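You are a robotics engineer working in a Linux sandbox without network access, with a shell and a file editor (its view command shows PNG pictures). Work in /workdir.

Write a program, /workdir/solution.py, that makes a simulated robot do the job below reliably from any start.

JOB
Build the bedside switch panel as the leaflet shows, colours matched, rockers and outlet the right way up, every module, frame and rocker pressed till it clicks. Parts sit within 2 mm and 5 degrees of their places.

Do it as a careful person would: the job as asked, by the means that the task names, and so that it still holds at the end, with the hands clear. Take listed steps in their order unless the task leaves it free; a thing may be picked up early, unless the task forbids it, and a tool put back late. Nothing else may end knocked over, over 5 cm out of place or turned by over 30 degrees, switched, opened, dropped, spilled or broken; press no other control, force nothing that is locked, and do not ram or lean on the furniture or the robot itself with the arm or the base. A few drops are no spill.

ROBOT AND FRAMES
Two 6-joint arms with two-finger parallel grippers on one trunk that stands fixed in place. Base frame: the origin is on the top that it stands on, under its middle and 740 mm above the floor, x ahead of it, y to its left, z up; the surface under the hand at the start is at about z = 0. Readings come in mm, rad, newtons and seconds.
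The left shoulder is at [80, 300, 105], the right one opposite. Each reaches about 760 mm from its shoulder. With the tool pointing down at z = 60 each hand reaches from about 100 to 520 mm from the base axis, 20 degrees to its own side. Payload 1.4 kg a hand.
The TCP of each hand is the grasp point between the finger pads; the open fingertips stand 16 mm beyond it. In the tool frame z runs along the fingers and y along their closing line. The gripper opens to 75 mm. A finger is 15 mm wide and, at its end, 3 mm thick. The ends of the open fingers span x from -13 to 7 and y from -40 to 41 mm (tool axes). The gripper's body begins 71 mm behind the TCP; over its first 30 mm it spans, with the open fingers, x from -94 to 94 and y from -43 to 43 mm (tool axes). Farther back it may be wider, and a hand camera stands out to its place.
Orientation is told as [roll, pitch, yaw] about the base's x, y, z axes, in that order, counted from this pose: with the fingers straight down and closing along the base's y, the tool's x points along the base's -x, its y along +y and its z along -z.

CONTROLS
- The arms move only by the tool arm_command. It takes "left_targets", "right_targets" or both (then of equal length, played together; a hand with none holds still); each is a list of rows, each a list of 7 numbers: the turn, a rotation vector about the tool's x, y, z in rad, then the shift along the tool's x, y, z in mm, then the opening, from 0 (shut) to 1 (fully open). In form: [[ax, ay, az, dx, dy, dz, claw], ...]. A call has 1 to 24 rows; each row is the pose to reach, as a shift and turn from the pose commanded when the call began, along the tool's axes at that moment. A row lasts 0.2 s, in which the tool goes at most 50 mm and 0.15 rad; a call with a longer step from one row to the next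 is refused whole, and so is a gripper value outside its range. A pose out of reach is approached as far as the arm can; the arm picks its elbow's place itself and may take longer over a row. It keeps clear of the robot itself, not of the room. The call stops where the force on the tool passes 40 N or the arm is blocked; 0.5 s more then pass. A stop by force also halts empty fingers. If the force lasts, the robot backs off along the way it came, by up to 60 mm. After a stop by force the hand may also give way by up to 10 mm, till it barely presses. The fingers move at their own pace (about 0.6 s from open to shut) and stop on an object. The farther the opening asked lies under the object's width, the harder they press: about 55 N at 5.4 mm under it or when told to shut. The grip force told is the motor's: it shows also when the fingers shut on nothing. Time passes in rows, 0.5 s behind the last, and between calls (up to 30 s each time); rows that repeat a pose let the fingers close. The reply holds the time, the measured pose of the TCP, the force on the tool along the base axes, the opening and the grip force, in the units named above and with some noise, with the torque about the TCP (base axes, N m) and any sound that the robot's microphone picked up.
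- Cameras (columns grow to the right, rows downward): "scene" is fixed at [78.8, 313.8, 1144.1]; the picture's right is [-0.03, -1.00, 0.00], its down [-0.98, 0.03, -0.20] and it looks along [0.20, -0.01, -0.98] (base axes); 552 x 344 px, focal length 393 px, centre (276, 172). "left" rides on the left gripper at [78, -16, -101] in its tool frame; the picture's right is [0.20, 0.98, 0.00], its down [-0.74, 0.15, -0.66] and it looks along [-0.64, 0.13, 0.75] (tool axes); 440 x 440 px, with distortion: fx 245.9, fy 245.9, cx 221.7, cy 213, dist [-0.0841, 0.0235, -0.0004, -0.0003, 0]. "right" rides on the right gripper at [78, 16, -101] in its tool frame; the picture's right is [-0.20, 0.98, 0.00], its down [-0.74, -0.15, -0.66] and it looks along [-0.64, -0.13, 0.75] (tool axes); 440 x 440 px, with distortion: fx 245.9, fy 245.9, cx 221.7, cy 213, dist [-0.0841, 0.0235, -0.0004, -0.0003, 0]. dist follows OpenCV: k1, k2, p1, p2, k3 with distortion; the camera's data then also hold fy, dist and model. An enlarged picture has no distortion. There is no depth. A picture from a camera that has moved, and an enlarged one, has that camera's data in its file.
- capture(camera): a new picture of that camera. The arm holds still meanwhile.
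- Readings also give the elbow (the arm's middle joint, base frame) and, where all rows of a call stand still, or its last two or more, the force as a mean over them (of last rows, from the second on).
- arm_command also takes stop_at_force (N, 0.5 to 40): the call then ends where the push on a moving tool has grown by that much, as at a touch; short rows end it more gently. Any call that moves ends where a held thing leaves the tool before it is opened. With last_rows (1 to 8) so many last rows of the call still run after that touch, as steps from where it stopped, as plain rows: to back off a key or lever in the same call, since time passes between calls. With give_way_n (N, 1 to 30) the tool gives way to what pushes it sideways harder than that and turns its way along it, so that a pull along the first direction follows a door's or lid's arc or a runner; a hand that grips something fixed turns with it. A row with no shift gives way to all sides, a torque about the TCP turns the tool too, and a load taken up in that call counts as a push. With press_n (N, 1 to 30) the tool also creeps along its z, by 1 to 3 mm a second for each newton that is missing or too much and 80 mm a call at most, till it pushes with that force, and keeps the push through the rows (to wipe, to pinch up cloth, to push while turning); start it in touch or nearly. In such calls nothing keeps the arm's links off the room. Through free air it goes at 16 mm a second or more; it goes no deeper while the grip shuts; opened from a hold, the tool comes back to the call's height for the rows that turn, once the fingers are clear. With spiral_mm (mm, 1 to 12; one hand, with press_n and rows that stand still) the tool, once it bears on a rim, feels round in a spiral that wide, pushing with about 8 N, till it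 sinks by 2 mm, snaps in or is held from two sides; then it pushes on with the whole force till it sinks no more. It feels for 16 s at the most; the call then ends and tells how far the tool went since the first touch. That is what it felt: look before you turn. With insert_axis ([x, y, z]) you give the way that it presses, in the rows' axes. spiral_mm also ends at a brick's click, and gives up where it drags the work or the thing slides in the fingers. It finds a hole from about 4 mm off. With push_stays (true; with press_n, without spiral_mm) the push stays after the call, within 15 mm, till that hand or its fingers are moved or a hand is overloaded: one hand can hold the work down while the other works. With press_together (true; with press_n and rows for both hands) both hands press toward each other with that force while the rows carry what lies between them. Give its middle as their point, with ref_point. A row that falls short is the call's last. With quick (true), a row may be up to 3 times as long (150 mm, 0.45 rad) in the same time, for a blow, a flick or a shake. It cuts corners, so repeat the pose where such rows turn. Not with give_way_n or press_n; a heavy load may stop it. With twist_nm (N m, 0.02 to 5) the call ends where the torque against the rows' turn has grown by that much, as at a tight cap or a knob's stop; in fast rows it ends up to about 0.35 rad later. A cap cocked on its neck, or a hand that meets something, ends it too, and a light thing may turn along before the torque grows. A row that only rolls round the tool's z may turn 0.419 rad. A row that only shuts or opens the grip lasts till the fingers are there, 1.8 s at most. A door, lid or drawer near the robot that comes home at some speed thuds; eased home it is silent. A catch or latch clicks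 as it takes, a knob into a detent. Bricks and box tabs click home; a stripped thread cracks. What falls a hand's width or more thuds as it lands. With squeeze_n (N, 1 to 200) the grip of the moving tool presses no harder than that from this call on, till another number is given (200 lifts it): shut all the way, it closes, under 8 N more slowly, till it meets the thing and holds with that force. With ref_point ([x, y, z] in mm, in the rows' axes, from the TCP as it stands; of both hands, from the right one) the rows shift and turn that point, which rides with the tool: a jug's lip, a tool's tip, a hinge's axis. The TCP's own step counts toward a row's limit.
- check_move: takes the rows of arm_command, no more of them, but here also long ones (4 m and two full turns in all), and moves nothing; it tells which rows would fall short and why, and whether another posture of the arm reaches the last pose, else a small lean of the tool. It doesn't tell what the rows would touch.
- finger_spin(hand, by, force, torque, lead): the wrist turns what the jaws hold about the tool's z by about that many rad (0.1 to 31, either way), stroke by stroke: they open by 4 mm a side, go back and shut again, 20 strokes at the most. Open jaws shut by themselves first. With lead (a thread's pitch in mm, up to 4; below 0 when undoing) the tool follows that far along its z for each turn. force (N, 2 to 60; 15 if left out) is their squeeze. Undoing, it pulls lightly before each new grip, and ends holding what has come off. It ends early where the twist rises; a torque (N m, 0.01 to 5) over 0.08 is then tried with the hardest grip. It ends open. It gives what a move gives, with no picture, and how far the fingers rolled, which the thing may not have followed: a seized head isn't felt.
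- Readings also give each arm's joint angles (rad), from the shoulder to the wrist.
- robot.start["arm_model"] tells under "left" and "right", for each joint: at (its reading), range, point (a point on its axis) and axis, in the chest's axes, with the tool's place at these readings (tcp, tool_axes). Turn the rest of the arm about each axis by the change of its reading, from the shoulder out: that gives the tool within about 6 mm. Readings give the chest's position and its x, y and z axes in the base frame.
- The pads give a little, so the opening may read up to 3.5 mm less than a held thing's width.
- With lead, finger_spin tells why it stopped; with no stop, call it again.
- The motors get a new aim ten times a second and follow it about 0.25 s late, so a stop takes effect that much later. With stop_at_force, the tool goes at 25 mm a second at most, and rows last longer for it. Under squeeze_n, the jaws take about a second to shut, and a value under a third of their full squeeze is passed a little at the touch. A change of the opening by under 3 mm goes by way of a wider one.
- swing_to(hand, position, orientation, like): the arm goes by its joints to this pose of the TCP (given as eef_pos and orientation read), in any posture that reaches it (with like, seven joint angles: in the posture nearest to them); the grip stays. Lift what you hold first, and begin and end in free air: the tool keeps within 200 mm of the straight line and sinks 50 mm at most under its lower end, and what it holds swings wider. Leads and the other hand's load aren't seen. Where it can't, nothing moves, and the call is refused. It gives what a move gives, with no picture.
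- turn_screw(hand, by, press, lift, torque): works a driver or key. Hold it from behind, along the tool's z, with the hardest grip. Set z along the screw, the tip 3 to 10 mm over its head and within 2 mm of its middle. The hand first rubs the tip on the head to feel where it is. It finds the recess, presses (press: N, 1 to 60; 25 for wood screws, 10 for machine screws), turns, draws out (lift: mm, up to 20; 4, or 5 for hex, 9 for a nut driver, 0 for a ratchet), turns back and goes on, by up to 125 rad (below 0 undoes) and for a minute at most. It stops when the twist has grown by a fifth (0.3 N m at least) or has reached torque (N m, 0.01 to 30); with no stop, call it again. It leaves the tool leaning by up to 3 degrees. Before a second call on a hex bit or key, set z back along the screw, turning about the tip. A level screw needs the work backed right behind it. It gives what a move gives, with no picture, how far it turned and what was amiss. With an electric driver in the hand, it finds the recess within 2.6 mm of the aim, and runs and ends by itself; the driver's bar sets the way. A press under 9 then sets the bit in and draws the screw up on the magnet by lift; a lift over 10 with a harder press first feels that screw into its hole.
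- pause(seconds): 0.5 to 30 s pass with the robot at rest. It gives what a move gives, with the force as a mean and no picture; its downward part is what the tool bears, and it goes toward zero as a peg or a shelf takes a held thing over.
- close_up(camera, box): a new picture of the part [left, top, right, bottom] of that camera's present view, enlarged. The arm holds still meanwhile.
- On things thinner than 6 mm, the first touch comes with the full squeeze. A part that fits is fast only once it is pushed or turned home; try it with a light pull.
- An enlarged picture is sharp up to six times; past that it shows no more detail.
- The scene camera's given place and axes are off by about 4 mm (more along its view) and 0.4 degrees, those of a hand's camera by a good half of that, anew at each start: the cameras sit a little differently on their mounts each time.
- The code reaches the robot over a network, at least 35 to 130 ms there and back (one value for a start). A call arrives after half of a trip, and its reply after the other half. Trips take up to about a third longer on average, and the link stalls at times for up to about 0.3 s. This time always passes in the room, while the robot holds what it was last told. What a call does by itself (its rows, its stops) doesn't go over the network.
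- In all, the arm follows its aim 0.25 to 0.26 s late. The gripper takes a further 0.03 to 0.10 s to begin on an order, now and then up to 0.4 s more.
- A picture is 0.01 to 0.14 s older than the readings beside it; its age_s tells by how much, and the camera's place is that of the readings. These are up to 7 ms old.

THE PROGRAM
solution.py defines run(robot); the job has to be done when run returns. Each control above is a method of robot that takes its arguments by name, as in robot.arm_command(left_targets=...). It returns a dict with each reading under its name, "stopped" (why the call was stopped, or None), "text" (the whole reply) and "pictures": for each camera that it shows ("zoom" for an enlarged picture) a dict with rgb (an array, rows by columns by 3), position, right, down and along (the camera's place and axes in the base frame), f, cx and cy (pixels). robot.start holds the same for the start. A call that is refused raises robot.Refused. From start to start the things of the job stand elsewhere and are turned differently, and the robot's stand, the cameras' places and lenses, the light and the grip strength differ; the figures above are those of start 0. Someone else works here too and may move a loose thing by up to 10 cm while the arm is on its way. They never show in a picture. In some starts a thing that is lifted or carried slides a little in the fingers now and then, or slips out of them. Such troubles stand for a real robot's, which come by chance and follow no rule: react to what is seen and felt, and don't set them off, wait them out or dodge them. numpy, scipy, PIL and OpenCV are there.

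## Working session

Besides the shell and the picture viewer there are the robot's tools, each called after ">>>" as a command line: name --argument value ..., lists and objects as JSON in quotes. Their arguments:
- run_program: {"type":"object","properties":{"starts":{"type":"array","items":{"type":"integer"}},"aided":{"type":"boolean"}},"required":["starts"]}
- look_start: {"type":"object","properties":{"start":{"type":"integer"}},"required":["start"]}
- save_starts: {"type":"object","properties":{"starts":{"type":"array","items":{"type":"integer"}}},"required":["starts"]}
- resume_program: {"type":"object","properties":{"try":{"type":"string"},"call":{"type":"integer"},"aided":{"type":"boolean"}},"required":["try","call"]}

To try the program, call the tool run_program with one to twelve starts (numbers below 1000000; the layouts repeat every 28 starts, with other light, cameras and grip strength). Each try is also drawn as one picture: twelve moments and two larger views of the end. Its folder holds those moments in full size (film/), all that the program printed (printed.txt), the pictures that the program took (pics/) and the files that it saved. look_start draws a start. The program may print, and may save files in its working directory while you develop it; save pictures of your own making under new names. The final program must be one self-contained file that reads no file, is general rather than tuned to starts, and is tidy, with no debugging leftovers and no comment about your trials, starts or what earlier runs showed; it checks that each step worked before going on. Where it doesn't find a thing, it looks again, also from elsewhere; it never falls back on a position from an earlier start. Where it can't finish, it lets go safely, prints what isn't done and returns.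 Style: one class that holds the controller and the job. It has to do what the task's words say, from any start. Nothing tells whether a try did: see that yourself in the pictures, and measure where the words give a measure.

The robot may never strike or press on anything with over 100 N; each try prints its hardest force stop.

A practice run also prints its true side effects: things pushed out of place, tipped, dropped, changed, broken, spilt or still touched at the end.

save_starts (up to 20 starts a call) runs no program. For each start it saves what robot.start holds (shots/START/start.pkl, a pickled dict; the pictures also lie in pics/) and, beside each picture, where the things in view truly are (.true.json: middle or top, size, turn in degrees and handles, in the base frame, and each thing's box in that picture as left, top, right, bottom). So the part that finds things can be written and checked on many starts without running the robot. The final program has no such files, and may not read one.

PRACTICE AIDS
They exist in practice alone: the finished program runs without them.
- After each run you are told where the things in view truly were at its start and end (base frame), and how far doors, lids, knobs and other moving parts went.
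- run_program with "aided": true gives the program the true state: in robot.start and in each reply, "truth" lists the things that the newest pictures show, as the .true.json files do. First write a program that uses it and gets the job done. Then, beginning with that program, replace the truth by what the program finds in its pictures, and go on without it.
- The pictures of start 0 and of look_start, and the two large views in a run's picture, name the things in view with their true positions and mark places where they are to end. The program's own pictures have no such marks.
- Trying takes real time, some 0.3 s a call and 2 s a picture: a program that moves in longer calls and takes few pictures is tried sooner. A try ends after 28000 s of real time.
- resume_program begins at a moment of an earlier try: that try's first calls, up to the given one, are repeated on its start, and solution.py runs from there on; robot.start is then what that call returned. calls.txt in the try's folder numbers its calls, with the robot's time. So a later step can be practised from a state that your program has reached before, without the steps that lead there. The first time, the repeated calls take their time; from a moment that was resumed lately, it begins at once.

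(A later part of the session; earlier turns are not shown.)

```bash
cd /workdir && ls && cat build.sh && wc -l src/* tail.py
```

```text
a.py
build.sh
cal.py
core.py
crop.py
dev.py
dims.py
exp0.py
lg.sh
lib0.py
mk.sh
mont.py
old
pics
pr.sh
refine.py
runs
shots
solution.py
src
start0
sv.py
t1.py
t2.py
t3.py
t4.py
tail.py
tools.py
v
vis0.py
x1.py
x2.py
#!/bin/bash
# build.sh [dev tail ...] : solution.py = src parts + tails
cd /workdir
cat src/p1.py src/p2.py src/p3.py src/p4.py $(ls src/p5.py src/p6.py 2>/dev/null) > core.py
cat core.py "$@" > solution.py
  204 src/p1.py
  181 src/p2.py
  207 src/p3.py
  218 src/p4.py
  198 src/p5.py
  279 src/p6.py
   88 tail.py
 1375 total
```

```bash
cd /workdir && cat src/p1* src/p2*
```

```text
"""Builds the bedside switch panel: six modules, four cover frames, five rockers.

Lengths are in mm, angles in rad, forces in N. A pose is a 4 x 4 matrix in the base frame. A part's
own frame has its origin in the middle of its underside, y toward the panel's upper edge and z up.
"""
from types import SimpleNamespace as Record

import cv2
import numpy as np
from numpy.linalg import inv, norm
from scipy.linalg import block_diag
from scipy.spatial import ConvexHull
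from scipy.spatial.transform import Rotation

# ---------------------------------------------------------------------------------------- geometry

QUARTER = np.pi / 2
UP = np.array([0.0, 0.0, 1.0])


def rx(a):
    c, s = np.cos(a), np.sin(a)
    return np.array([[1, 0, 0], [0, c, -s], [0, s, c]])


def ry(a):
    c, s = np.cos(a), np.sin(a)
    return np.array([[c, 0, s], [0, 1, 0], [-s, 0, c]])


def rz(a):
    c, s = np.cos(a), np.sin(a)
    return np.array([[c, -s, 0], [s, c, 0], [0, 0, 1]])


def unit(a):
    return a / np.maximum(norm(a, axis=-1, keepdims=True), 1e-9)


def pose(turn=None, place=(0, 0, 0)):
    T = np.eye(4)
    T[:3, 3] = place
    if turn is not None:
        T[:3, :3] = turn
    return T


def flat(x, y, yaw=0.0, z=0.0):
    """The pose of something that stands upright."""
    return pose(rz(yaw), (x, y, z))


def yaw_of(T):
    return np.arctan2(T[1, 0] - T[0, 1], T[0, 0] + T[1, 1])


def lifted(T, height):
    return pose(place=height * UP) @ T


def apply(T, points):
    return np.asarray(points, float) @ T[:3, :3].T + T[:3, 3]


def nudge(T, step):
    """T shifted by step[:3] and turned about its origin by step[3:], both in the outer frame."""
    return pose(Rotation.from_rotvec(step[3:]).as_matrix() @ T[:3, :3], T[:3, 3] + step[:3])


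def gap(A, B):
    """The step that nudges A onto B."""
    return np.r_[B[:3, 3] - A[:3, 3], Rotation.from_matrix(B[:3, :3] @ A[:3, :3].T).as_rotvec()]


def spread(T, shift, turn, pivot=None):
    """Covariance of a step of T: deviations along and about T's own axes, turning about pivot."""
    K = np.kron(np.eye(2), T[:3, :3])
    if pivot is not None:
        K[:3, 3:] = np.cross(T[:3, :3].T, T[:3, 3] - pivot).T
    return K @ np.diag(np.r_[np.ones(3) * shift, np.ones(3) * turn] ** 2) @ K.T


# -------------------------------------------------------------------------------------- kinematics

HANDS = ("left", "right")
SIDE = {"left": 1, "right": -1}
ROOT = {hand: np.array([60.0, 300.0 * SIDE[hand], 105.0]) for hand in HANDS}
DOWN = np.diag([-1.0, 1.0, -1.0])
UPPER_ARM, FOREARM, WRIST = 264.0, np.array([245.0, 0.0, 60.0]), 74.0
TOOL = np.array([44.0, 0.0, 166.3])
LOWEST = np.array([-2.58, -1.535, 0.035 - QUARTER, -1.535 - QUARTER, -1.535, -2.059])
HIGHEST = np.array([2.58, 2.059, 3.054 - QUARTER, 1.535 - QUARTER, 1.535, 2.059])
STIFFNESS = np.array([80.0, 80.0, 80.0, 10.0, 10.0, 10.0]) * 1000  # N mm / rad
STRAIGHT = np.arctan2(FOREARM[2], FOREARM[0]) - QUARTER  # the elbow's angle when stretched
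OPEN = 75.0
TIP = np.array([[-3.7, 0.0, 15.5], [6.8, 0.0, 15.5]])  # the corners of a fingertip


def chain(hand, q, shift=0.0):
    """Forward kinematics: a point on each joint's axis, the axes, and the tool's pose."""
    yaw = rz(q[0])
    upper, fore, wrist = (yaw @ ry(a) for a in np.cumsum(q[1:4]))
    tool = wrist @ rx(q[4]) @ rz(q[5]) @ DOWN
    links = [ROOT[hand] + shift, 20 * yaw[:, 0], UPPER_ARM * upper[:, 2], fore @ FOREARM,
             -WRIST * wrist[:, 2], np.zeros(3)]
    points = np.cumsum(links, axis=0)
    axes = np.array([UP, yaw[:, 1], yaw[:, 1], yaw[:, 1], wrist[:, 0], -tool[:, 2]])
    return Record(points=points, axes=axes, tool=pose(tool, points[5] + tool @ TOOL))


def solve(hand, T):
    """Inverse kinematics with the elbow up; None where the pose is too far away."""
    w = T[:3, 3] - T[:3, :3] @ TOOL - ROOT[hand]
    yaw = np.arctan2(w[1], w[0])
    M = rz(-yaw) @ T[:3, :3] @ DOWN
    pitch = np.arctan2(M[0, 2], M[2, 2])
    r, z = np.hypot(w[0], w[1]) - 20 + WRIST * np.sin(pitch), w[2] + WRIST * np.cos(pitch)
    c = (UPPER_ARM ** 2 + r * r + z * z - FOREARM @ FOREARM) / (2 * UPPER_ARM * np.hypot(r, z))
    if abs(c) > 1:
        return None
    shoulder = QUARTER - np.arctan2(z, r) - np.arccos(c)
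    fore = STRAIGHT + QUARTER - np.arctan2(z - UPPER_ARM * np.cos(shoulder),
                                           r - UPPER_ARM * np.sin(shoulder))
    return np.array([yaw, shoulder, fore - shoulder, pitch - fore,
                     np.arcsin(np.clip(-M[1, 2], -1, 1)), np.arctan2(M[1, 0], M[1, 1])])


def slack(q):
    """How far the nearest joint is from its end, or the elbow from being too straight."""
    return -1.0 if q is None else min((q - LOWEST).min(), (HIGHEST - q).min(), q[2] - STRAIGHT - 0.2)


def yielding(hand, q, point):
    """How far the joints' aim must lie beyond q for the tool to bear down on a point with one newton."""
    arm = chain(hand, q)
    return -np.cross(arm.axes, point - arm.points)[:, 2] / STIFFNESS


def gravity_load(hand, q):
    """The arm's own weight on its shoulder and elbow, in N m, less that of a middling posture."""
    arm = chain(hand, q)
    p = arm.points
    centres = np.array([(p[1] + p[2]) / 2, (p[2] + p[3]) / 2, (p[3] + p[4]) / 2, p[4],
                        p[4] + 70 * arm.tool[:3, 2]])
    weights = np.array([1.2, 1.0, 0.45, 0.4, 0.8]) * 9.81e-3
    out = rz(q[0])[:, 0]
    return np.array([weights @ (centres - p[1]) @ out - 7.0, weights[1:] @ (centres[1:] - p[2]) @ out - 5.0])


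def sensitivity(hand, q, point):
    """How six joint offsets, two compliances and a shift of the whole arm move what it holds at a point."""
    arm = chain(hand, q)
    J = np.c_[np.cross(arm.axes, point - arm.points), arm.axes].T
    return np.c_[J, J[:, 1:3] * gravity_load(hand, q), np.eye(6, 3)]


def arm_doubt(hand):
    """The covariance of these errors. Amid the work they leave the TCP within millimetres of its reading."""
    T = pose(DOWN, (400, ROOT[hand][1], 110))
    K = np.diag(np.r_[np.radians([1.5, 1.3, 1.3, 3.0, 3.0, 3.0, 0.1, 0.2]), 3, 3, 3])
    K[8:, :8] = -sensitivity(hand, solve(hand, T), T[:3, 3])[:3, :8] @ K[:8, :8]
    return K @ K.T


def finger_edges(width):
    """Cross-sections of both fingers in the tool frame, from the tip to the root."""
    rows = [(13.4, -3.7, 0.0, 6.8, 1.7), (2.0, -14.5, 0.0, 6.9, 3.9), (-13.9, -29.1, 0.8, 6.8, 6.8),
            (-42.0, -53.7, 2.4, 7.2, 18.3), (-64.0, -72.0, 2.4, 7.2, 28.0)]
    return np.array([[[(x, side * (width / 2 + y), z) for x, y in
                       ((far, inner), (near, inner), (near, outer), (far, outer))]
                      for z, far, inner, near, outer in rows] for side in (-1, 1)])


def hand_balls(hand, width):
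    """Balls (x, y, z, radius) in the tool frame that outline the gripper and its camera."""
    rings = finger_edges(width)[:, :4]
    fingers = np.concatenate([rings, (rings[:, 1:] + rings[:, :-1]) / 2], axis=1)[:, :, 2:].reshape(-1, 3)
    balls = [(*p, 2) for p in fingers]
    for side in (-1, 1):
        balls += [(x, side * (width / 2 + 16), -54, 11) for x in (-83, -55, -27, 0)]
        balls += [(x, side * 35, -72, 11) for x in (-83, -40, 0)]
    return np.array(balls + [(-44, 0, -105, 34), (88, -16 * SIDE[hand], -106, 20),
                             (45, -8 * SIDE[hand], -115, 8)], float)


def arm_balls(arm, tool_balls):
    """Balls that outline the wrist with what it carries, and balls that outline the long links."""
    p = arm.points
    wrist = np.r_[np.c_[apply(arm.tool, tool_balls[:, :3]), tool_balls[:, 3]],
                  [(*p[4], 34), (*(p[4] + 60 * arm.axes[4]), 34), (*p[3], 32)]]
    links = np.r_[np.linspace(p[0] - 90 * UP, p[0], 4), np.linspace(p[1], p[2], 8)]
    return wrist, np.c_[links, np.full(len(links), 42)]


def ball_distance(a, b):
    return (norm(a[:, None, :3] - b[:, :3], axis=2) - a[:, 3:] - b[:, 3]).min()


def block_distance(balls, T, size):
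    """The least distance between balls and a block of this size that stands at pose T."""
    inside = np.abs(apply(inv(T), balls[:, :3]) - size[2] / 2 * UP) - np.asarray(size) / 2
    return (norm(np.maximum(inside, 0), axis=1) + np.minimum(inside.max(axis=1), 0) - balls[:, 3]).min()


# ------------------------------------------------------------------------------ shapes of the kit

COLOURS = {"wood": (128, 87, 50), "steel": (135, 130, 115), "base": (85, 28, 18),
           "cream": (195, 180, 135), "white": (200, 185, 155), "black": (28, 22, 16),
           "red": (175, 45, 32), "green": (62, 120, 55), "blue": (60, 90, 130),
           "yellow": (190, 135, 28), "grey": (92, 88, 76), "finger": (42, 36, 30)}
MATERIALS = list(COLOURS)
LOG_COLOURS = np.log(np.array(list(COLOURS.values())) + 8.0)

BOX_SIZE = (380.0, 120.0, 52.0)
PLATE = 52.0
GANGS = (-129.0, -43.0, 43.0, 129.0)
SLOTS = {"red": GANGS[0] - 11.4, "green": GANGS[0] + 11.4, "blue": GANGS[1] - 11.4,
         "yellow": GANGS[1] + 11.4, "grey": GANGS[2], "outlet": GANGS[3]}


def rect(x, y, width, length, turn=0.0):
    corners = np.array([[-1, -1], [1, -1], [1, 1], [-1, 1]]) * [width / 2, length / 2]
    return corners @ rz(turn)[:2, :2].T + [x, y]


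def prism(outline, bottom, top, colour, rounding=0.0):
    """A convex solid: its bounding planes and its edges. With top == bottom it is a print."""
    low = np.c_[outline, np.full(len(outline), bottom)]
    high = np.c_[outline, np.full(len(outline), max(top, bottom + 0.05))]
    after = np.roll(np.arange(len(low)), -1)
    normals = unit(np.cross(high[after] - high, UP))
    planes = np.r_[np.c_[normals, -(normals * high).sum(axis=1)],
                   [(0, 0, 1, -high[0, 2]), (0, 0, -1, bottom)]]
    edges = list(zip(high, high[after], normals + UP))
    if top > bottom:
        edges += zip(low, low[after], normals - UP)
        edges += zip(low[after], high[after], normals + normals[after])
    return Record(planes=planes, colour=MATERIALS.index(colour),
                  edges=[(a, b, -0.29 * rounding * out) for a, b, out in edges])


def convex(points, colour, edges=()):
    return Record(planes=np.unique(ConvexHull(points).equations.round(5), axis=0), corners=points,
                  colour=MATERIALS.index(colour), edges=[(a, b, np.zeros(3)) for a, b in edges])


def shape(solids):
    """Solids packed for ray casting, with points along their edges one millimetre apart."""
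    rows = [np.r_[a + t * unit(b - a), unit(b - a), inset] for solid in solids
            for a, b, inset in solid.edges for t in np.arange(1.2, norm(b - a) - 1.0)]
    rows = np.array(rows).reshape(-1, 9)
    return Record(planes=np.concatenate([s.planes for s in solids]),
                  counts=[len(s.planes) for s in solids], colours=np.array([s.colour for s in solids]),
                  points=rows[:, :3], tangents=rows[:, 3:6], insets=rows[:, 6:])


def joined(placed):
    """One shape from several (shape, pose) pairs."""
    def gather(pick):
        return np.concatenate([pick(m, T) for m, T in placed])
    return Record(planes=gather(lambda m, T: m.planes @ inv(T)), counts=gather(lambda m, T: m.counts),
                  colours=gather(lambda m, T: m.colours), points=gather(lambda m, T: apply(T, m.points)),
                  tangents=gather(lambda m, T: m.tangents @ T[:3, :3].T),
                  insets=gather(lambda m, T: m.insets @ T[:3, :3].T))


def cast(scene, origin, targets):
    """Depth, material and surface normal where rays toward the targets meet a shape."""
    planes, first = scene.planes, np.r_[0, np.cumsum(scene.counts)[:-1]]
    slope = unit(targets - origin) @ planes[:, :3].T
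    slope[np.abs(slope) < 1e-9] = 1e-9
    t = -(planes[:, :3] @ origin + planes[:, 3]) / slope
    inward = np.where(slope < 0, t, -1e9)
    enter = np.maximum.reduceat(inward, first, axis=1)
    leave = np.minimum.reduceat(np.where(slope > 0, t, 1e9), first, axis=1)
    enter = np.where((enter < leave) & (enter > 0), enter, 1e6)
    depth = enter.min(axis=1)
    face = np.abs(inward - depth[:, None]).argmin(axis=1)
    return depth, np.where(depth < 1e6, scene.colours[enter.argmin(axis=1)], 0), planes[face, :3]


def skin(model, size, step, least=0.0):
    """A shape and a margin of table, seen from above: for each material its points and its weight."""
    x, y = (np.arange(step / 2, side / 2 + 8, step) for side in size[:2])
    grid = np.stack(np.meshgrid(np.r_[-x, x], np.r_[-y, y], 0), axis=-1).reshape(-1, 3)
    depth, materials, _ = cast(model, 1e5 * UP, grid)
    grid[:, 2] = np.where(materials > 0, 1e5 - depth, size[2] - 4)
    shares = np.bincount(materials) / len(grid)
    weights = np.minimum(shares, 0.1) * (shares > least)
    return [(material, grid[materials == material], weight / weights.sum())
            for material, weight in enumerate(weights) if weight]


def box_shape():
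    length, width, base, hole = 346.4, 88.2, 20.0, 40.5
    holes = [(x, 42.3 if x in GANGS else 19.7) for x in SLOTS.values()]
    cuts = [-length / 2] + [x + side * w / 2 for x, w in holes for side in (-1, 1)] + [length / 2]
    solids = [prism(rect(0, side * (width + hole) / 4, length, (width - hole) / 2), base, PLATE, "steel", 0.3)
              for side in (-1, 1)]
    solids += [prism(rect((a + b) / 2, 0, b - a, hole), base, PLATE, "steel", 0.3)
               for a, b in zip(cuts[::2], cuts[1::2])]
    solids += [prism(rect(x, 0, w, hole), base, PLATE - 27, "steel") for x, w in holes]
    solids += [prism(rect(x, -31.5, 15.75, 8.75), PLATE, PLATE, colour)
               for colour, x in SLOTS.items() if colour in COLOURS]
    return shape(solids + [prism(rect(0, 0, 378.5, 119), 0, base, "base", 1.5),
                           prism(rect(0, -52, 101, 11.8), base, base, "cream")])


def module_shape(colour, width):
    return shape([prism(rect(0, 0, width - 4, 39.4), 0, 24, "black"),
                  prism(rect(0, 0, width, 45), 24, 32, colour, 0.6),
                  prism(rect(0, 0, 10.2, 24.3), 32, 36, "white", 0.6)])


def outlet_shape():
    slots = ((6.35, 11, 0), (-6.35, 11, 0), (0, -2, 0), (7, -13, 0.525), (-7, -13, -0.525))
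    return shape([prism(rect(0, 0, 41, 39.4), 0, 24, "black"), prism(rect(0, 0, 45, 45), 24, 37, "cream", 0.6)]
                 + [prism(rect(x, y, 2, 7, turn), 37, 37, "black") for x, y, turn in slots])


def frame_shape():
    outer, inner = rect(0, 0, 84, 84), rect(0, 0, 46, 46)
    return shape([prism(np.array([outer[k - 1], outer[k], inner[k], inner[k - 1]]), 0, 12, "cream", 1.0)
                  for k in range(4)])


def rocker_shape(colour, width):
    return shape([prism(rect(0, 0, width, 44), 0, 10, "cream", 0.6),
                  prism(rect(0, 10.75, width - 2.5, 20.5), 10, 10, colour)])


def hand_solids(width):
    """The gripper as convex solids in the tool frame; only the fingers' front parts have edges."""
    solids = [convex(np.array([(x, y, z) for x in (-80, 7) for y in (-44, 44) for z in (-64, -100)]), "finger")]
    for rings in finger_edges(width):
        for k, (a, b) in enumerate(zip(rings, rings[1:])):
            edges = [(a[0], b[0]), (a[2], b[2])] * (k < 3) + [(a[0], a[1]), (a[1], a[2])] * (k == 0)
            solids.append(convex(np.r_[a, b], "finger", edges))
    return solids


# For each kind of part, heights above its underside or its seat. tip: of the fingertips when they
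# grip it; rim: of the part where it would catch on its way in; rest: where it rests before it
# clicks. span: the fingers' distance when they press it.
KINDS = {"module": dict(tip=26.0, rim=24.0, rest=8.0, span=31.0),
         "frame": dict(tip=6.0, rim=8.0, rest=2.0, span=63.0),
         "rocker": dict(tip=4.5, rim=4.0, rest=1.0, span=22.0)}
TILTS = (0.0, 0.2, -0.2, 0.4, -0.4, 0.55, -0.55, 0.7, 0.85)
SKEWS = [(yaw, roll) for roll in (0, 0.25, -0.25) for yaw in (0, 0.2, -0.2, 0.4, -0.4)]


def finger_pose(turn, tilt, height, offset=0.0):
    """The tool over a part's middle, or beside it along the closing line, with its tips at this height."""
    R = rz(turn * QUARTER) @ ry(-tilt) @ DOWN
    x, y, _ = R @ [-0.5, offset, -12.0]
    return pose(R, (x, y, height - (TIP @ R.T)[:, 2].min()))


def make_part(name, kind, model, size, face, seat, turns, entry):
    """face: the height of the face that is pressed; seat: its pose in the box; turns: the quarter turns
    that leave it the same; entry: the height above its seat at which it is clear of its neighbours."""
    part = Record(name=name, kind=kind, shape=model, size=size, face=face, seat=seat, turns=turns, entry=entry,
                  skin=skin(model, size, 1.0 if name == "outlet" else 2.0), pose=None, sighting=None, last_seen=None,
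                  placed=False, seated=False, **KINDS[kind])
    part.grasps = [Record(T=finger_pose(turn, tilt, part.tip, offset), turn=turn, tilt=tilt, failures=0,
                          width=19.0 if kind == "frame" else size[1 - turn % 2])
                   for turn in range(4) for tilt in TILTS for offset in ((-32.5, 32.5) if kind == "frame" else (0,))]
    return part


def kit():
    """The parts in the leaflet's order."""
    switches = [(colour, 45.0 if x in GANGS else 22.0, x, colour in ("green", "yellow"))
                for colour, x in SLOTS.items() if colour != "outlet"]
    parts = [make_part(f"{colour} module", "module", module_shape(colour, width), (width, 45, 36), 32,
                       flat(x, 0, 0, PLATE - 24), (0, 2), 31 if second else 24) for colour, width, x, second in switches]
    parts += [make_part("outlet", "module", outlet_shape(), (45, 45, 37), 37,
                        flat(SLOTS["outlet"], 0, 0, PLATE - 24), (0,), 24)]
    parts += [make_part(f"frame {k + 1}", "frame", frame_shape(), (84, 84, 12), 12,
                        flat(x, 0, 0, PLATE), (0, 1, 2, 3), 13) for k, x in enumerate(GANGS)]
    parts += [make_part(f"{colour} rocker", "rocker", rocker_shape(colour, width), (width, 44, 10), 10,
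                        flat(x, 0, 0, PLATE + 8), (0,), 10 if second else 4) for colour, width, x, second in switches]
    return parts
```

```bash
cd /workdir && cat src/p3* src/p4*
```

```text
# ------------------------------------------------------------------------------------------ vision

def camera_pose(picture):
    axes = np.array([picture["right"], picture["down"], picture["along"]], float).T
    return pose(Rotation.from_matrix(axes).as_matrix(), picture["position"])


def make_view(picture, T):
    """A picture with its lens data, taken from pose T."""
    rgb = np.asarray(picture["rgb"], np.float32)
    return Record(T=T, f=picture["f"], centre=np.array([picture["cx"], picture["cy"]]) - 0.5,
                  k=np.array(picture.get("dist", (0, 0)))[:2], rgb=rgb,
                  image=cv2.GaussianBlur(rgb, (0, 0), 0.7), size=np.array(rgb.shape[1::-1]))


def project(view, points):
    X = (points - view.T[:3, 3]) @ view.T[:3, :3]
    x = X[..., :2] / np.maximum(X[..., 2:], 1)
    r2 = np.minimum((x * x).sum(axis=-1, keepdims=True), 3)
    return x * (1 + view.k[0] * r2 + view.k[1] * r2 * r2) * view.f + view.centre


def within(view, pixels, border):
    return ((pixels > border) & (pixels < view.size - 1 - border)).all(axis=-1)


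def sample(image, pixels):
    maps = pixels.astype(np.float32).reshape(len(pixels), -1, 2)
    values = cv2.remap(image, maps[..., 0], maps[..., 1], cv2.INTER_LINEAR, borderMode=cv2.BORDER_REPLICATE)
    return values.reshape(pixels.shape[:-1] + image.shape[2:])


def thinned(index, limit):
    return index[np.linspace(0, len(index) - 1, limit).astype(int)] if len(index) > limit else index


def visible_edges(view, model, T, others, limit):
    """The model's edge points that should show, the way across each, the colour step there, their length."""
    scene, eye = joined([(model, T)] + others), view.T[:3, 3]
    points = apply(T, model.points)
    inside = np.flatnonzero(within(view, project(view, points), 4))
    index = thinned(inside, 4 * limit)
    spacing = len(inside) / max(len(index), 1)
    index = index[cast(scene, eye, points[index])[0] > norm(points[index] - eye, axis=1) - 0.3]
    points, tangents = points[index], model.tangents[index] @ T[:3, :3].T
    rays = unit(points - eye)
    across = unit(np.cross(tangents, rays))
    depth_a, colour_a, normal_a = cast(scene, eye, points + 0.4 * across)
    depth_b, colour_b, normal_b = cast(scene, eye, points - 0.4 * across)
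    real = (colour_a != colour_b) | ((normal_a * normal_b).sum(axis=1) < 0.9) | (np.abs(depth_a - depth_b) > 5)
    real &= np.abs((tangents * rays).sum(axis=1)) < 0.95
    keep = thinned(np.flatnonzero(real), limit)
    return index[keep], across[keep], LOG_COLOURS[colour_a[keep]] - LOG_COLOURS[colour_b[keep]], real.sum() * spacing


def edge_candidates(view, pixels, normals, contrast, reach):
    """Offsets and weights of the likeliest edges along each normal, given the colour step expected."""
    steps = np.arange(-reach - 1, reach + 1.01, 0.5)
    sideways = np.array([-1.5, 0, 1.5])[:, None] * np.c_[-normals[:, 1], normals[:, 0]][:, None, None]
    colour = sample(view.image, (pixels[:, None] + steps[:, None] * normals[:, None])[:, :, None] + sideways)
    colour = colour.mean(axis=2)
    change = (colour[:, 4:] - colour[:, :-4]) / (cv2.blur(colour, (13, 1)) + 14)[:, 2:-2]
    light, light_step = change.mean(axis=2), contrast.mean(axis=1, keepdims=True)
    hue_step = contrast - light_step
    trust = np.clip(norm(hue_step, axis=1, keepdims=True) / 0.35, 0, 1)
    hue = ((change - light[..., None]) * unit(hue_step)[:, None]).sum(axis=2)
    contrary = (light * light_step < 0) & (np.abs(light_step) > 0.9)
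    strength = np.maximum(np.abs(light) * np.where(contrary, 0.15, 1 - 0.6 * trust) + 2 * trust * hue, 0)
    sharp = np.maximum(strength - 0.5 * cv2.blur(strength, (17, 1)), 0)[:, 1:-1]
    before, here, after = strength[:, :-2], strength[:, 1:-1], strength[:, 2:]
    weights = ((here > before) & (here >= after)) * sharp ** 2 / (sharp ** 2 + 0.05 ** 2)
    weights *= 0.6 + 0.4 * sharp / (sharp + 0.25)
    offsets = steps[3:-3] + 0.25 * np.clip((before - after) / np.minimum(before - 2 * here + after, -1e-9), -2, 2)
    best = np.argsort(-weights, axis=1)[:, :8]
    return np.take_along_axis(offsets, best, axis=1), np.take_along_axis(weights, best, axis=1)


def fit(view, model, guess, covariance, others=(), rounds=3, limit=500):
    """Lays a shape's edges on those in the picture, starting from an uncertain guess of its pose.

    Gives the pose, its covariance, and a score: about the share of the edges that were found.
    """
    T, prior, doubt, random = guess, inv(covariance), covariance, np.random.default_rng(0)
    for stage in range(rounds):
        index, across, contrast, length = visible_edges(view, model, T, list(others), limit)
        if len(index) < 15:
            return Record(T=guess, covariance=covariance, score=0.0, length=0.0)
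        points = apply(T, model.points[index] + model.insets[index])
        pixels = project(view, points)
        along = unit(project(view, points + 0.2 * model.tangents[index] @ T[:3, :3].T) - pixels)
        normals = np.c_[-along[:, 1], along[:, 0]]
        normals *= np.sign(((project(view, points + 0.2 * across) - pixels) * normals).sum(axis=1))[:, None]
        slope = np.stack([((project(view, points + 0.1 * e) - pixels) * normals).sum(axis=1) / 0.1
                          for e in np.eye(3)], axis=1)
        J = np.c_[slope, np.cross(points - T[:3, 3], slope)]
        scatter = np.sqrt(((J @ doubt) * J).sum(axis=1))
        reach = int(np.clip(2.5 * np.percentile(scatter, 80) + 3, 5, 60))
        offsets, weights = edge_candidates(view, pixels, normals, contrast, reach)
        steps, widths = np.zeros((1, 6)), (1.2, 1.0, 0.8, 0.8, 0.8)
        if stage < rounds - 1:
            width = max(1.2, 0.3 * np.median(scatter))
            steps = np.r_[steps, random.multivariate_normal(np.zeros(6), doubt, 300 if stage else 1500)]
            grid = np.arange(-reach, reach + 0.01, 0.5)
            field = (weights[:, None] * np.exp(-0.5 * ((grid[:, None] - offsets[:, None]) / width) ** 2)).max(axis=2)
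            cells = np.rint((J @ steps.T + reach) * 2).astype(int).clip(0, len(grid) - 1)
            steps = steps[np.argsort(-np.take_along_axis(field, cells, axis=1).sum(axis=0))[:4 if stage else 12]]
            widths = np.r_[np.geomspace(1.5 * width, 0.8, 8), 0.8, 0.8]
        pull, share, results = gap(T, guess), min(1.0, 40 / len(index)), []
        for step in steps:
            for width in widths:
                match = weights * np.exp(-0.5 * ((offsets - (J @ step)[:, None]) / width) ** 2)
                vote = match / (match.sum(axis=1, keepdims=True) + 0.12) * share / width ** 2
                information = (J.T * vote.sum(axis=1)) @ J
                step = np.linalg.solve(information + prior, J.T @ (vote * offsets).sum(axis=1) + prior @ pull)
            found = match.max(axis=1)
            results.append((found.mean() - 0.004 * (step - pull) @ prior @ (step - pull), step, information, found))
        _, step, information, found = max(results, key=lambda result: result[0])
        T, doubt = nudge(T, step), inv(prior + information * (0.3 if stage else 0.02))
    return Record(T=T, covariance=inv(prior + information), score=found.mean(), length=length, found=found,
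                  pixels=pixels + normals * (J @ step)[:, None])


def hidden_by(view, solids):
    """A mask of the pixels that these convex solids may cover."""
    mask = np.zeros(view.size[::-1], np.float32)
    for solid in solids:
        outline = cv2.convexHull(np.rint(project(view, solid.corners)).astype(np.int32))
        cv2.fillConvexPoly(mask, outline, 1.0)
        cv2.polylines(mask, [outline], True, 1.0, int(view.f / 25))
    return mask


def in_sight(view, points):
    """Which points show in the picture, clear of the hand."""
    ahead = (points - view.T[:3, 3]) @ view.T[:3, 2] > 1
    pixels = project(view, points)
    return ahead & within(view, pixels, 1) & (sample(view.hidden, pixels) < 0.5)


def features(rgb):
    """Redness, blueness and brightness, all as logarithms."""
    logs = np.log(np.asarray(rgb, np.float32) + 8)
    return np.stack([logs[..., 0] - logs[..., 1], logs[..., 2] - logs[..., 1], logs.mean(axis=-1)], axis=-1)


def tones(view):
    """For each pixel, how well each material explains its colour next to that of the wood around."""
    seen, wood = features(cv2.GaussianBlur(view.rgb, (0, 0), 0.5)), features(COLOURS["wood"])
    hue = wood[:2]
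    for width in (0.15, 0.1, 0.08, 0.07):
        wooden = np.exp(-0.5 * (((seen[..., :2] - hue) / width) ** 2).sum(axis=2)) * (1 - view.hidden) + 1e-9
        hue = np.tensordot(wooden, seen[..., :2]) / wooden.sum()
    small = cv2.resize(np.dstack([seen * wooden[..., None], wooden]), None, fx=0.25, fy=0.25,
                       interpolation=cv2.INTER_AREA)
    near = cv2.GaussianBlur(small, (0, 0), 3 * view.f / view.T[2, 3]) + 0.03 * small.mean(axis=(0, 1))
    seen = np.moveaxis(seen - cv2.resize(near[..., :3] / near[..., 3:], tuple(view.size)) + wood, 2, 0).copy()
    misfits = []
    for name, colour in COLOURS.items():
        shades = [features(np.add(colour, paler * np.subtract(COLOURS["white"], colour)))
                  for paler in ((0, 0.15, 0.3) if name in SLOTS or name == "base" else (0,))]
        widths = (0.11, 0.11, {"wood": 0.5, "steel": 1.0}.get(name, 0.3))
        misfits.append(np.min([sum(((seen[k] - shade[k]) / widths[k]) ** 2 for k in range(3)) for shade in shades], 0))
    likely = (1 + (np.array(misfits) - np.min(misfits, axis=0)) / 4) ** -2
    likely[0] = np.maximum(likely[0], 0.6 * likely[MATERIALS.index("black")])
    return likely


def likeness(view, part, T):
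    """The correlation between the pattern on a part's face and the picture, were the part at pose T."""
    points = np.concatenate([points for _, points, _ in part.skin])
    expected = np.concatenate([[list(COLOURS.values())[material]] * len(points) for material, points, _ in part.skin])
    face = (np.abs(points[:, :2]) < np.array(part.size[:2]) / 2 - 2).all(axis=1) & in_sight(view, apply(T, points))
    if face.sum() < 40:
        return 0.0
    a, b = (features(rgb) * [2, 2, 1] for rgb in (expected[face], sample(view.image, project(view, apply(T, points[face])))))
    a, b = a - a.mean(axis=0), b - b.mean(axis=0)
    return (a * b).sum() / (norm(a) * norm(b) + 1e-6)


def candidates(view, patches, cell, yaws, count, y, reach):
    """The upright poses on the table at which a thing's colours fit the picture best, with their scores."""
    height = np.concatenate([points[:, 2] for material, points, _ in patches if material]).mean()
    xs, ys = np.arange(30, 650, cell), y + np.arange(-reach, reach, cell)
    grid = np.stack(np.meshgrid(xs, ys, height), axis=-1)[:, :, 0]
    half = int(max(norm(points[:, :2], axis=1).max() for _, points, _ in patches) / cell) + 2
    clear = in_sight(view, grid).astype(np.float32)
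    left, top, width, length = cv2.boundingRect(cv2.dilate(clear, np.ones((half, half))).astype(np.uint8))
    if not width:
        return []
    grid, clear = grid[top:top + length, left:left + width], clear[top:top + length, left:left + width]
    maps = [sample(view.tones[material], project(view, grid)) * clear for material, _, _ in patches]
    scores = np.ones((len(yaws),) + clear.shape, np.float32)
    for score, yaw in zip(scores, yaws):
        for likely, (_, points, weight) in zip(maps, patches):
            row, column = np.rint(points @ rz(yaw).T / cell).astype(int).T[[1, 0]] + half
            kernel = np.zeros((2 * half + 1,) * 2, np.float32)
            np.add.at(kernel, (row, column), 1 / len(points))
            fitting, shown = (cv2.filter2D(m, -1, kernel, borderType=cv2.BORDER_CONSTANT) for m in (likely, clear))
            score *= ((fitting + 0.01) / (shown + 0.15)) ** weight
    best, found = scores.max(axis=0), []
    for _ in range(count):
        at = np.unravel_index(best.argmax(), best.shape)
        found.append((best[at], flat(*grid[at][:2], yaws[scores[:, at[0], at[1]].argmax()])))
        best[norm(grid - grid[at], axis=2) < 30] = 0
    return found


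# -------------------------------------------------------------------------------------- controller

VANTAGE = np.array([0.0, -0.21, 0.01, -0.25, -0.86, 1.83])  # the camera high up, looking down
PARKED = np.array([0.0, -0.45, 0.12, -0.15, 0.0, 0.0])
MAST = np.array([(0, 0, z, 50) for z in range(0, 600, 40)], float)
HOVER = 24.0  # the height over its grasp from which a part is looked at
REGRASP = 4.0  # the effort of putting a part down and taking it up again
CRUISE = 88.0  # the height of the hand's lowest point on its way over the kit
HIGH = 190.0  # the same for anywhere else
DITHER = np.array([1, 1, -1, 1, 1, 1]) * (np.linspace(0.016, 0.001, 20) * (-1) ** np.arange(20))[:, None]
ERRORS = {"left": slice(0, 11), "right": slice(11, 22)}  # each arm's errors in the estimated state
BOX = slice(22, 25)  # the box's x, y and yaw in it


class PanelBuilder:
    """Drives both arms, keeps track of the kit, and builds the panel."""

    def __init__(self, robot):
        self.robot, self.reply = robot, robot.start
        self.parts, self.bare_box, self.box_found = kit(), box_shape(), False
        self.state = np.r_[np.tile(np.radians([0, 0, 0, 0, 0, 0, 0.12, 0.3, 0, 0, 0]), 2), 0, 0, 0]
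        self.doubt = block_diag(*map(arm_doubt, HANDS), np.eye(3))
        self.limits = Record(left=-1000.0, right=1000.0, far=480.0)
        self.active, self.begun, self.clicked = "left", False, False
        self.arms = {}
        for hand in HANDS:
            picture = robot.start["pictures"][hand]
            self.arms[hand] = Record(
                command=None, opening=OPEN, bias=np.zeros(6), load=None, grasp=None, held=None,
                shift=None, calibrated=False, parked=False,
                lens=make_view(picture, inv(chain(hand, self.posture(hand)).tool) @ camera_pose(picture)))

    # Where the arms are. Postures are joint angles as the motors read them; poses are true ones.

    def posture(self, hand):
        roll, pitch, yaw = self.reply[f"{hand}_orientation"]
        return solve(hand, pose(rz(yaw) @ ry(pitch) @ rx(roll) @ DOWN, self.reply[f"{hand}_eef_pos"]))

    def width(self, hand):
        return self.reply[f"{hand}_gripper_width"]

    def joint_error(self, hand, q):
        errors = self.state[ERRORS[hand]]
        return errors[:6] + np.r_[0, errors[6:8] * gravity_load(hand, q), 0, 0, 0]

    def true_arm(self, hand, q):
        return chain(hand, q + self.joint_error(hand, q), self.state[ERRORS[hand]][8:])

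    def tool(self, hand, q=None):
        return self.true_arm(hand, self.posture(hand) if q is None else q).tool

    def aim(self, hand, T):
        """The posture that puts the tool at T; None if there is none."""
        errors = self.state[ERRORS[hand]]
        q = solve(hand, pose(place=-errors[8:]) @ T)
        if q is None or q[2] < STRAIGHT + 0.2:
            return None
        q = q - self.joint_error(hand, q - errors[:6])
        return q if slack(q) > 0.01 else None

    def reach(self, hand, T, lean=False):
        """As aim, but it must succeed; if need be and allowed, the tool leans outward a little."""
        axis = np.cross(unit((T[:3, 3] - ROOT[hand]) * [1, 1, 0]), UP)
        for angle in (0, 0.03, 0.06, 0.1) if lean else (0,):
            q = self.aim(hand, nudge(T, np.r_[0, 0, 0, angle * axis]))
            if q is not None:
                return q
        raise RuntimeError(f"the {hand} hand does not reach there")

    # Moving.

    def resync(self, hand):
        """Makes the commanded pose known, by a short swing upward from where the hand is."""
        arm = self.arms[hand]
        q = np.clip(self.posture(hand) + arm.bias - [0, 0.05, 0, 0, 0, 0], LOWEST + 0.03, HIGHEST - 0.03)
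        T = chain(hand, q).tool
        self.reply = self.robot.swing_to(
            hand=hand, position=T[:3, 3].tolist(), like=list(self.reply[f"{hand}_joint angles"]),
            orientation=Rotation.from_matrix(T[:3, :3] @ DOWN).as_euler("xyz").tolist())
        arm.command = q

    def move(self, hand, path, opening=None):
        """Plays a list of postures, each for at least one row."""
        arm = self.arms[hand]
        if arm.command is None:
            self.resync(hand)
        arm.opening, arm.parked = arm.opening if opening is None else opening, False
        rows = [arm.command]
        for q in path:
            q = np.clip(q + arm.bias, LOWEST + 0.005, HIGHEST - 0.005)
            tools = [chain(hand, between).tool for between in np.linspace(rows[-1], q, 5)]
            steps = 4 * np.array([gap(A, B) for A, B in zip(tools, tools[1:])])
            count = max(norm(steps[:, :3], axis=1).max() / 36, norm(steps[:, 3:], axis=1).max() / 0.135)
            rows += list(np.linspace(rows[-1], q, int(count) + 2)[1:])
        for first in range(1, len(rows), 24):
            start, batch = inv(chain(hand, arm.command).tool), rows[first:first + 24]
            steps = [gap(np.eye(4), start @ chain(hand, q).tool) for q in batch]
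            targets = [np.r_[step[3:], step[:3], arm.opening / OPEN].tolist() for step in steps]
            self.reply = self.robot.arm_command(**{f"{hand}_targets": targets})
            self.clicked |= any(sound in str(self.reply.get("heard")) for sound in ("snap", "click"))
            trouble = self.reply["stopped"] or next((key for key in self.reply if "out of reach" in key), None)
            arm.command = None if trouble else batch[-1]
            if trouble:
                raise RuntimeError(f"the {hand} arm stopped: {trouble}")

    def grip(self, hand, opening):
        self.move(hand, [self.arms[hand].command - self.arms[hand].bias] * 4, opening)

    def settle(self, hand, T, tolerance=0.5, rounds=2):
        """Brings the tool exactly to T: a fading tremor frees the joints of their friction."""
        arm, q = self.arms[hand], self.reach(hand, T)
        for _ in range(rounds):
            self.move(hand, [q, *(q + DITHER), q, q])
            miss = gap(T, self.tool(hand))
            if norm(miss[:3] * [1, 1, 0.4]) < tolerance:
                break
            arm.bias += 0.7 * (q - self.posture(hand))

    def stroke(self, hand, T, heights, forces, point):
        """Takes the tool through heights above T while it bears down on a point with these forces."""
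        per_newton = yielding(hand, self.reach(hand, T), point)
        path = [self.reach(hand, lifted(T, height)) + force * per_newton
                for height, force in zip(*np.broadcast_arrays(heights, forces))]
        self.move(hand, path + path[-1:] * 2)

    # Keeping clear.

    def outline(self, hand, opening=None):
        """Balls in the tool frame around the hand and what it holds."""
        arm = self.arms[hand]
        balls = hand_balls(hand, self.width(hand) if opening is None else opening)
        if arm.load:
            corners = np.array([(x, y, z) for x in (-0.5, 0.5) for y in (-0.5, 0.5) for z in (0, 1)])
            balls = np.r_[balls, np.c_[apply(arm.held, corners * arm.load.size), np.zeros(8)]]
        return balls

    def obstacles(self, hand, parked=False):
        """Balls around the camera mast and the other arm, as it stands or once it is parked."""
        other = HANDS[hand == "left"]
        arm = self.true_arm(other, PARKED if parked else self.posture(other))
        return np.concatenate([MAST, *arm_balls(arm, hand_balls(other, OPEN))])

    def room(self, hand, q, balls, obstacles, blocks=()):
        """The hand's distances: from known things, from the sides and the far edge of the kit's area, and
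        from the table (height: of all of it; bulk: of all but the fingers)."""
        wrist, links = arm_balls(self.true_arm(hand, q), balls)
        x, y, z, radius = np.r_[wrist, links[-1:]].T
        high = z - radius > HIGH - 10
        left = np.where(high, max(self.limits.left, 400), self.limits.left)
        right = np.where(high, min(self.limits.right, -400), self.limits.right)
        side, far = (np.minimum(left - y, y - right) - radius).min(), (self.limits.far + 0.4 * z - x - radius).min()
        things = min(ball_distance(wrist, links), ball_distance(np.r_[wrist, links], obstacles) - 10,
                     *(block_distance(wrist, T, size) for T, size in blocks))
        return Record(things=things, side=side, far=far, least=min(things, side, far),
                      height=(z - radius).min(), bulk=(z - radius)[radius > 2].min())

    def way_out(self, hand, q, room):
        """Postures that lead from q straight up to cruising height, and then away from what is near."""
        def shifted(step):
            near = solve(hand, pose(place=step) @ chain(hand, path[-1]).tool)
            if near is None or near[2] < STRAIGHT + 0.2:
                near = path[-1] - [0, 0.04, 0, 0, 0, 0]
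            return np.clip(near, LOWEST + 0.03, HIGHEST - 0.03)

        path = [q]
        height = CRUISE if self.limits.right < self.tool(hand, q)[1, 3] < self.limits.left else HIGH
        while room(path[-1]).height < height and len(path) < 15:
            path.append(shifted(UP * min(18, height + 1 - room(path[-1]).height)))
        while room(path[-1]).least < 12 and len(path) < 25:
            best = max(map(shifted, 20 * np.r_[np.eye(3), -np.eye(3)[:2]]), key=lambda near: room(near).least)
            if room(best).least < room(path[-1]).least + 2:
                break
            path.append(best)
        return path

    def route(self, hand, start, goal, balls):
        """A path from one posture to another: up, across, and down. The crossing is bent till it is clear."""
        def room(q):
            return self.room(hand, q, balls, obstacles)

        def lacks(postures):
            return np.array([max(0, wanted - r.least, CRUISE - 4 - r.height) for r in map(room, postures)])

        def cost(postures, lack):
            return lack.sum() + 20 * (np.diff(postures, axis=0) ** 2).sum()

        obstacles, random = self.obstacles(hand), np.random.default_rng(0)
        out, back = self.way_out(hand, start, room), self.way_out(hand, goal, room)
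        wanted = min(10, room(out[-1]).least, room(back[-1]).least) - 2
        path = np.linspace(out[-1], back[-1], int(np.abs(out[-1] - back[-1]).max() / 0.12) + 3)
        lack, along = lacks(path), np.linspace(0, 1, len(path))
        for _ in range(300):
            if lack.max() < 1:
                break
            bump = np.interp(along, (0, along[1:-1][lack[1:-1].argmax()], 1), (0, 1, 0)) ** random.uniform(0.5, 3)
            change = random.normal(0, [1, 1, 1, 1, 1, 3]) * random.choice([0.03, 0.15]) * (random.random(6) < 0.6)
            trial = np.clip(path + bump[:, None] * change, LOWEST + 0.01, HIGHEST - 0.01)
            trial_lack = lacks(trial)
            if cost(trial, trial_lack) < cost(path, lack):
                path, lack = trial, trial_lack
        if lack.max() > 8:
            raise RuntimeError(f"there is no clear way for the {hand} arm")
        return [*out[1:-1], *path, *back[-2::-1], goal]

    def travel(self, hand, goal, opening=None):
        """Moves to a posture in free air; an empty hand may change its opening once it is up."""
        arm = self.arms[hand]
        balls = self.outline(hand, None if opening is None else max(opening, self.width(hand)))
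        self.move(hand, self.route(hand, self.posture(hand), goal, balls), opening)

    def make_room(self, hand):
        """Hands the work to this arm, and parks the other if it has worked or is over the kit."""
        other = HANDS[hand == "left"]
        over = self.box_found and self.limits.right - 120 < self.tool(other)[1, 3] < self.limits.left + 120
        if not self.arms[other].parked and (over or other == self.active):
            self.travel(other, PARKED)
            self.arms[other].parked = True
        self.active = hand
```

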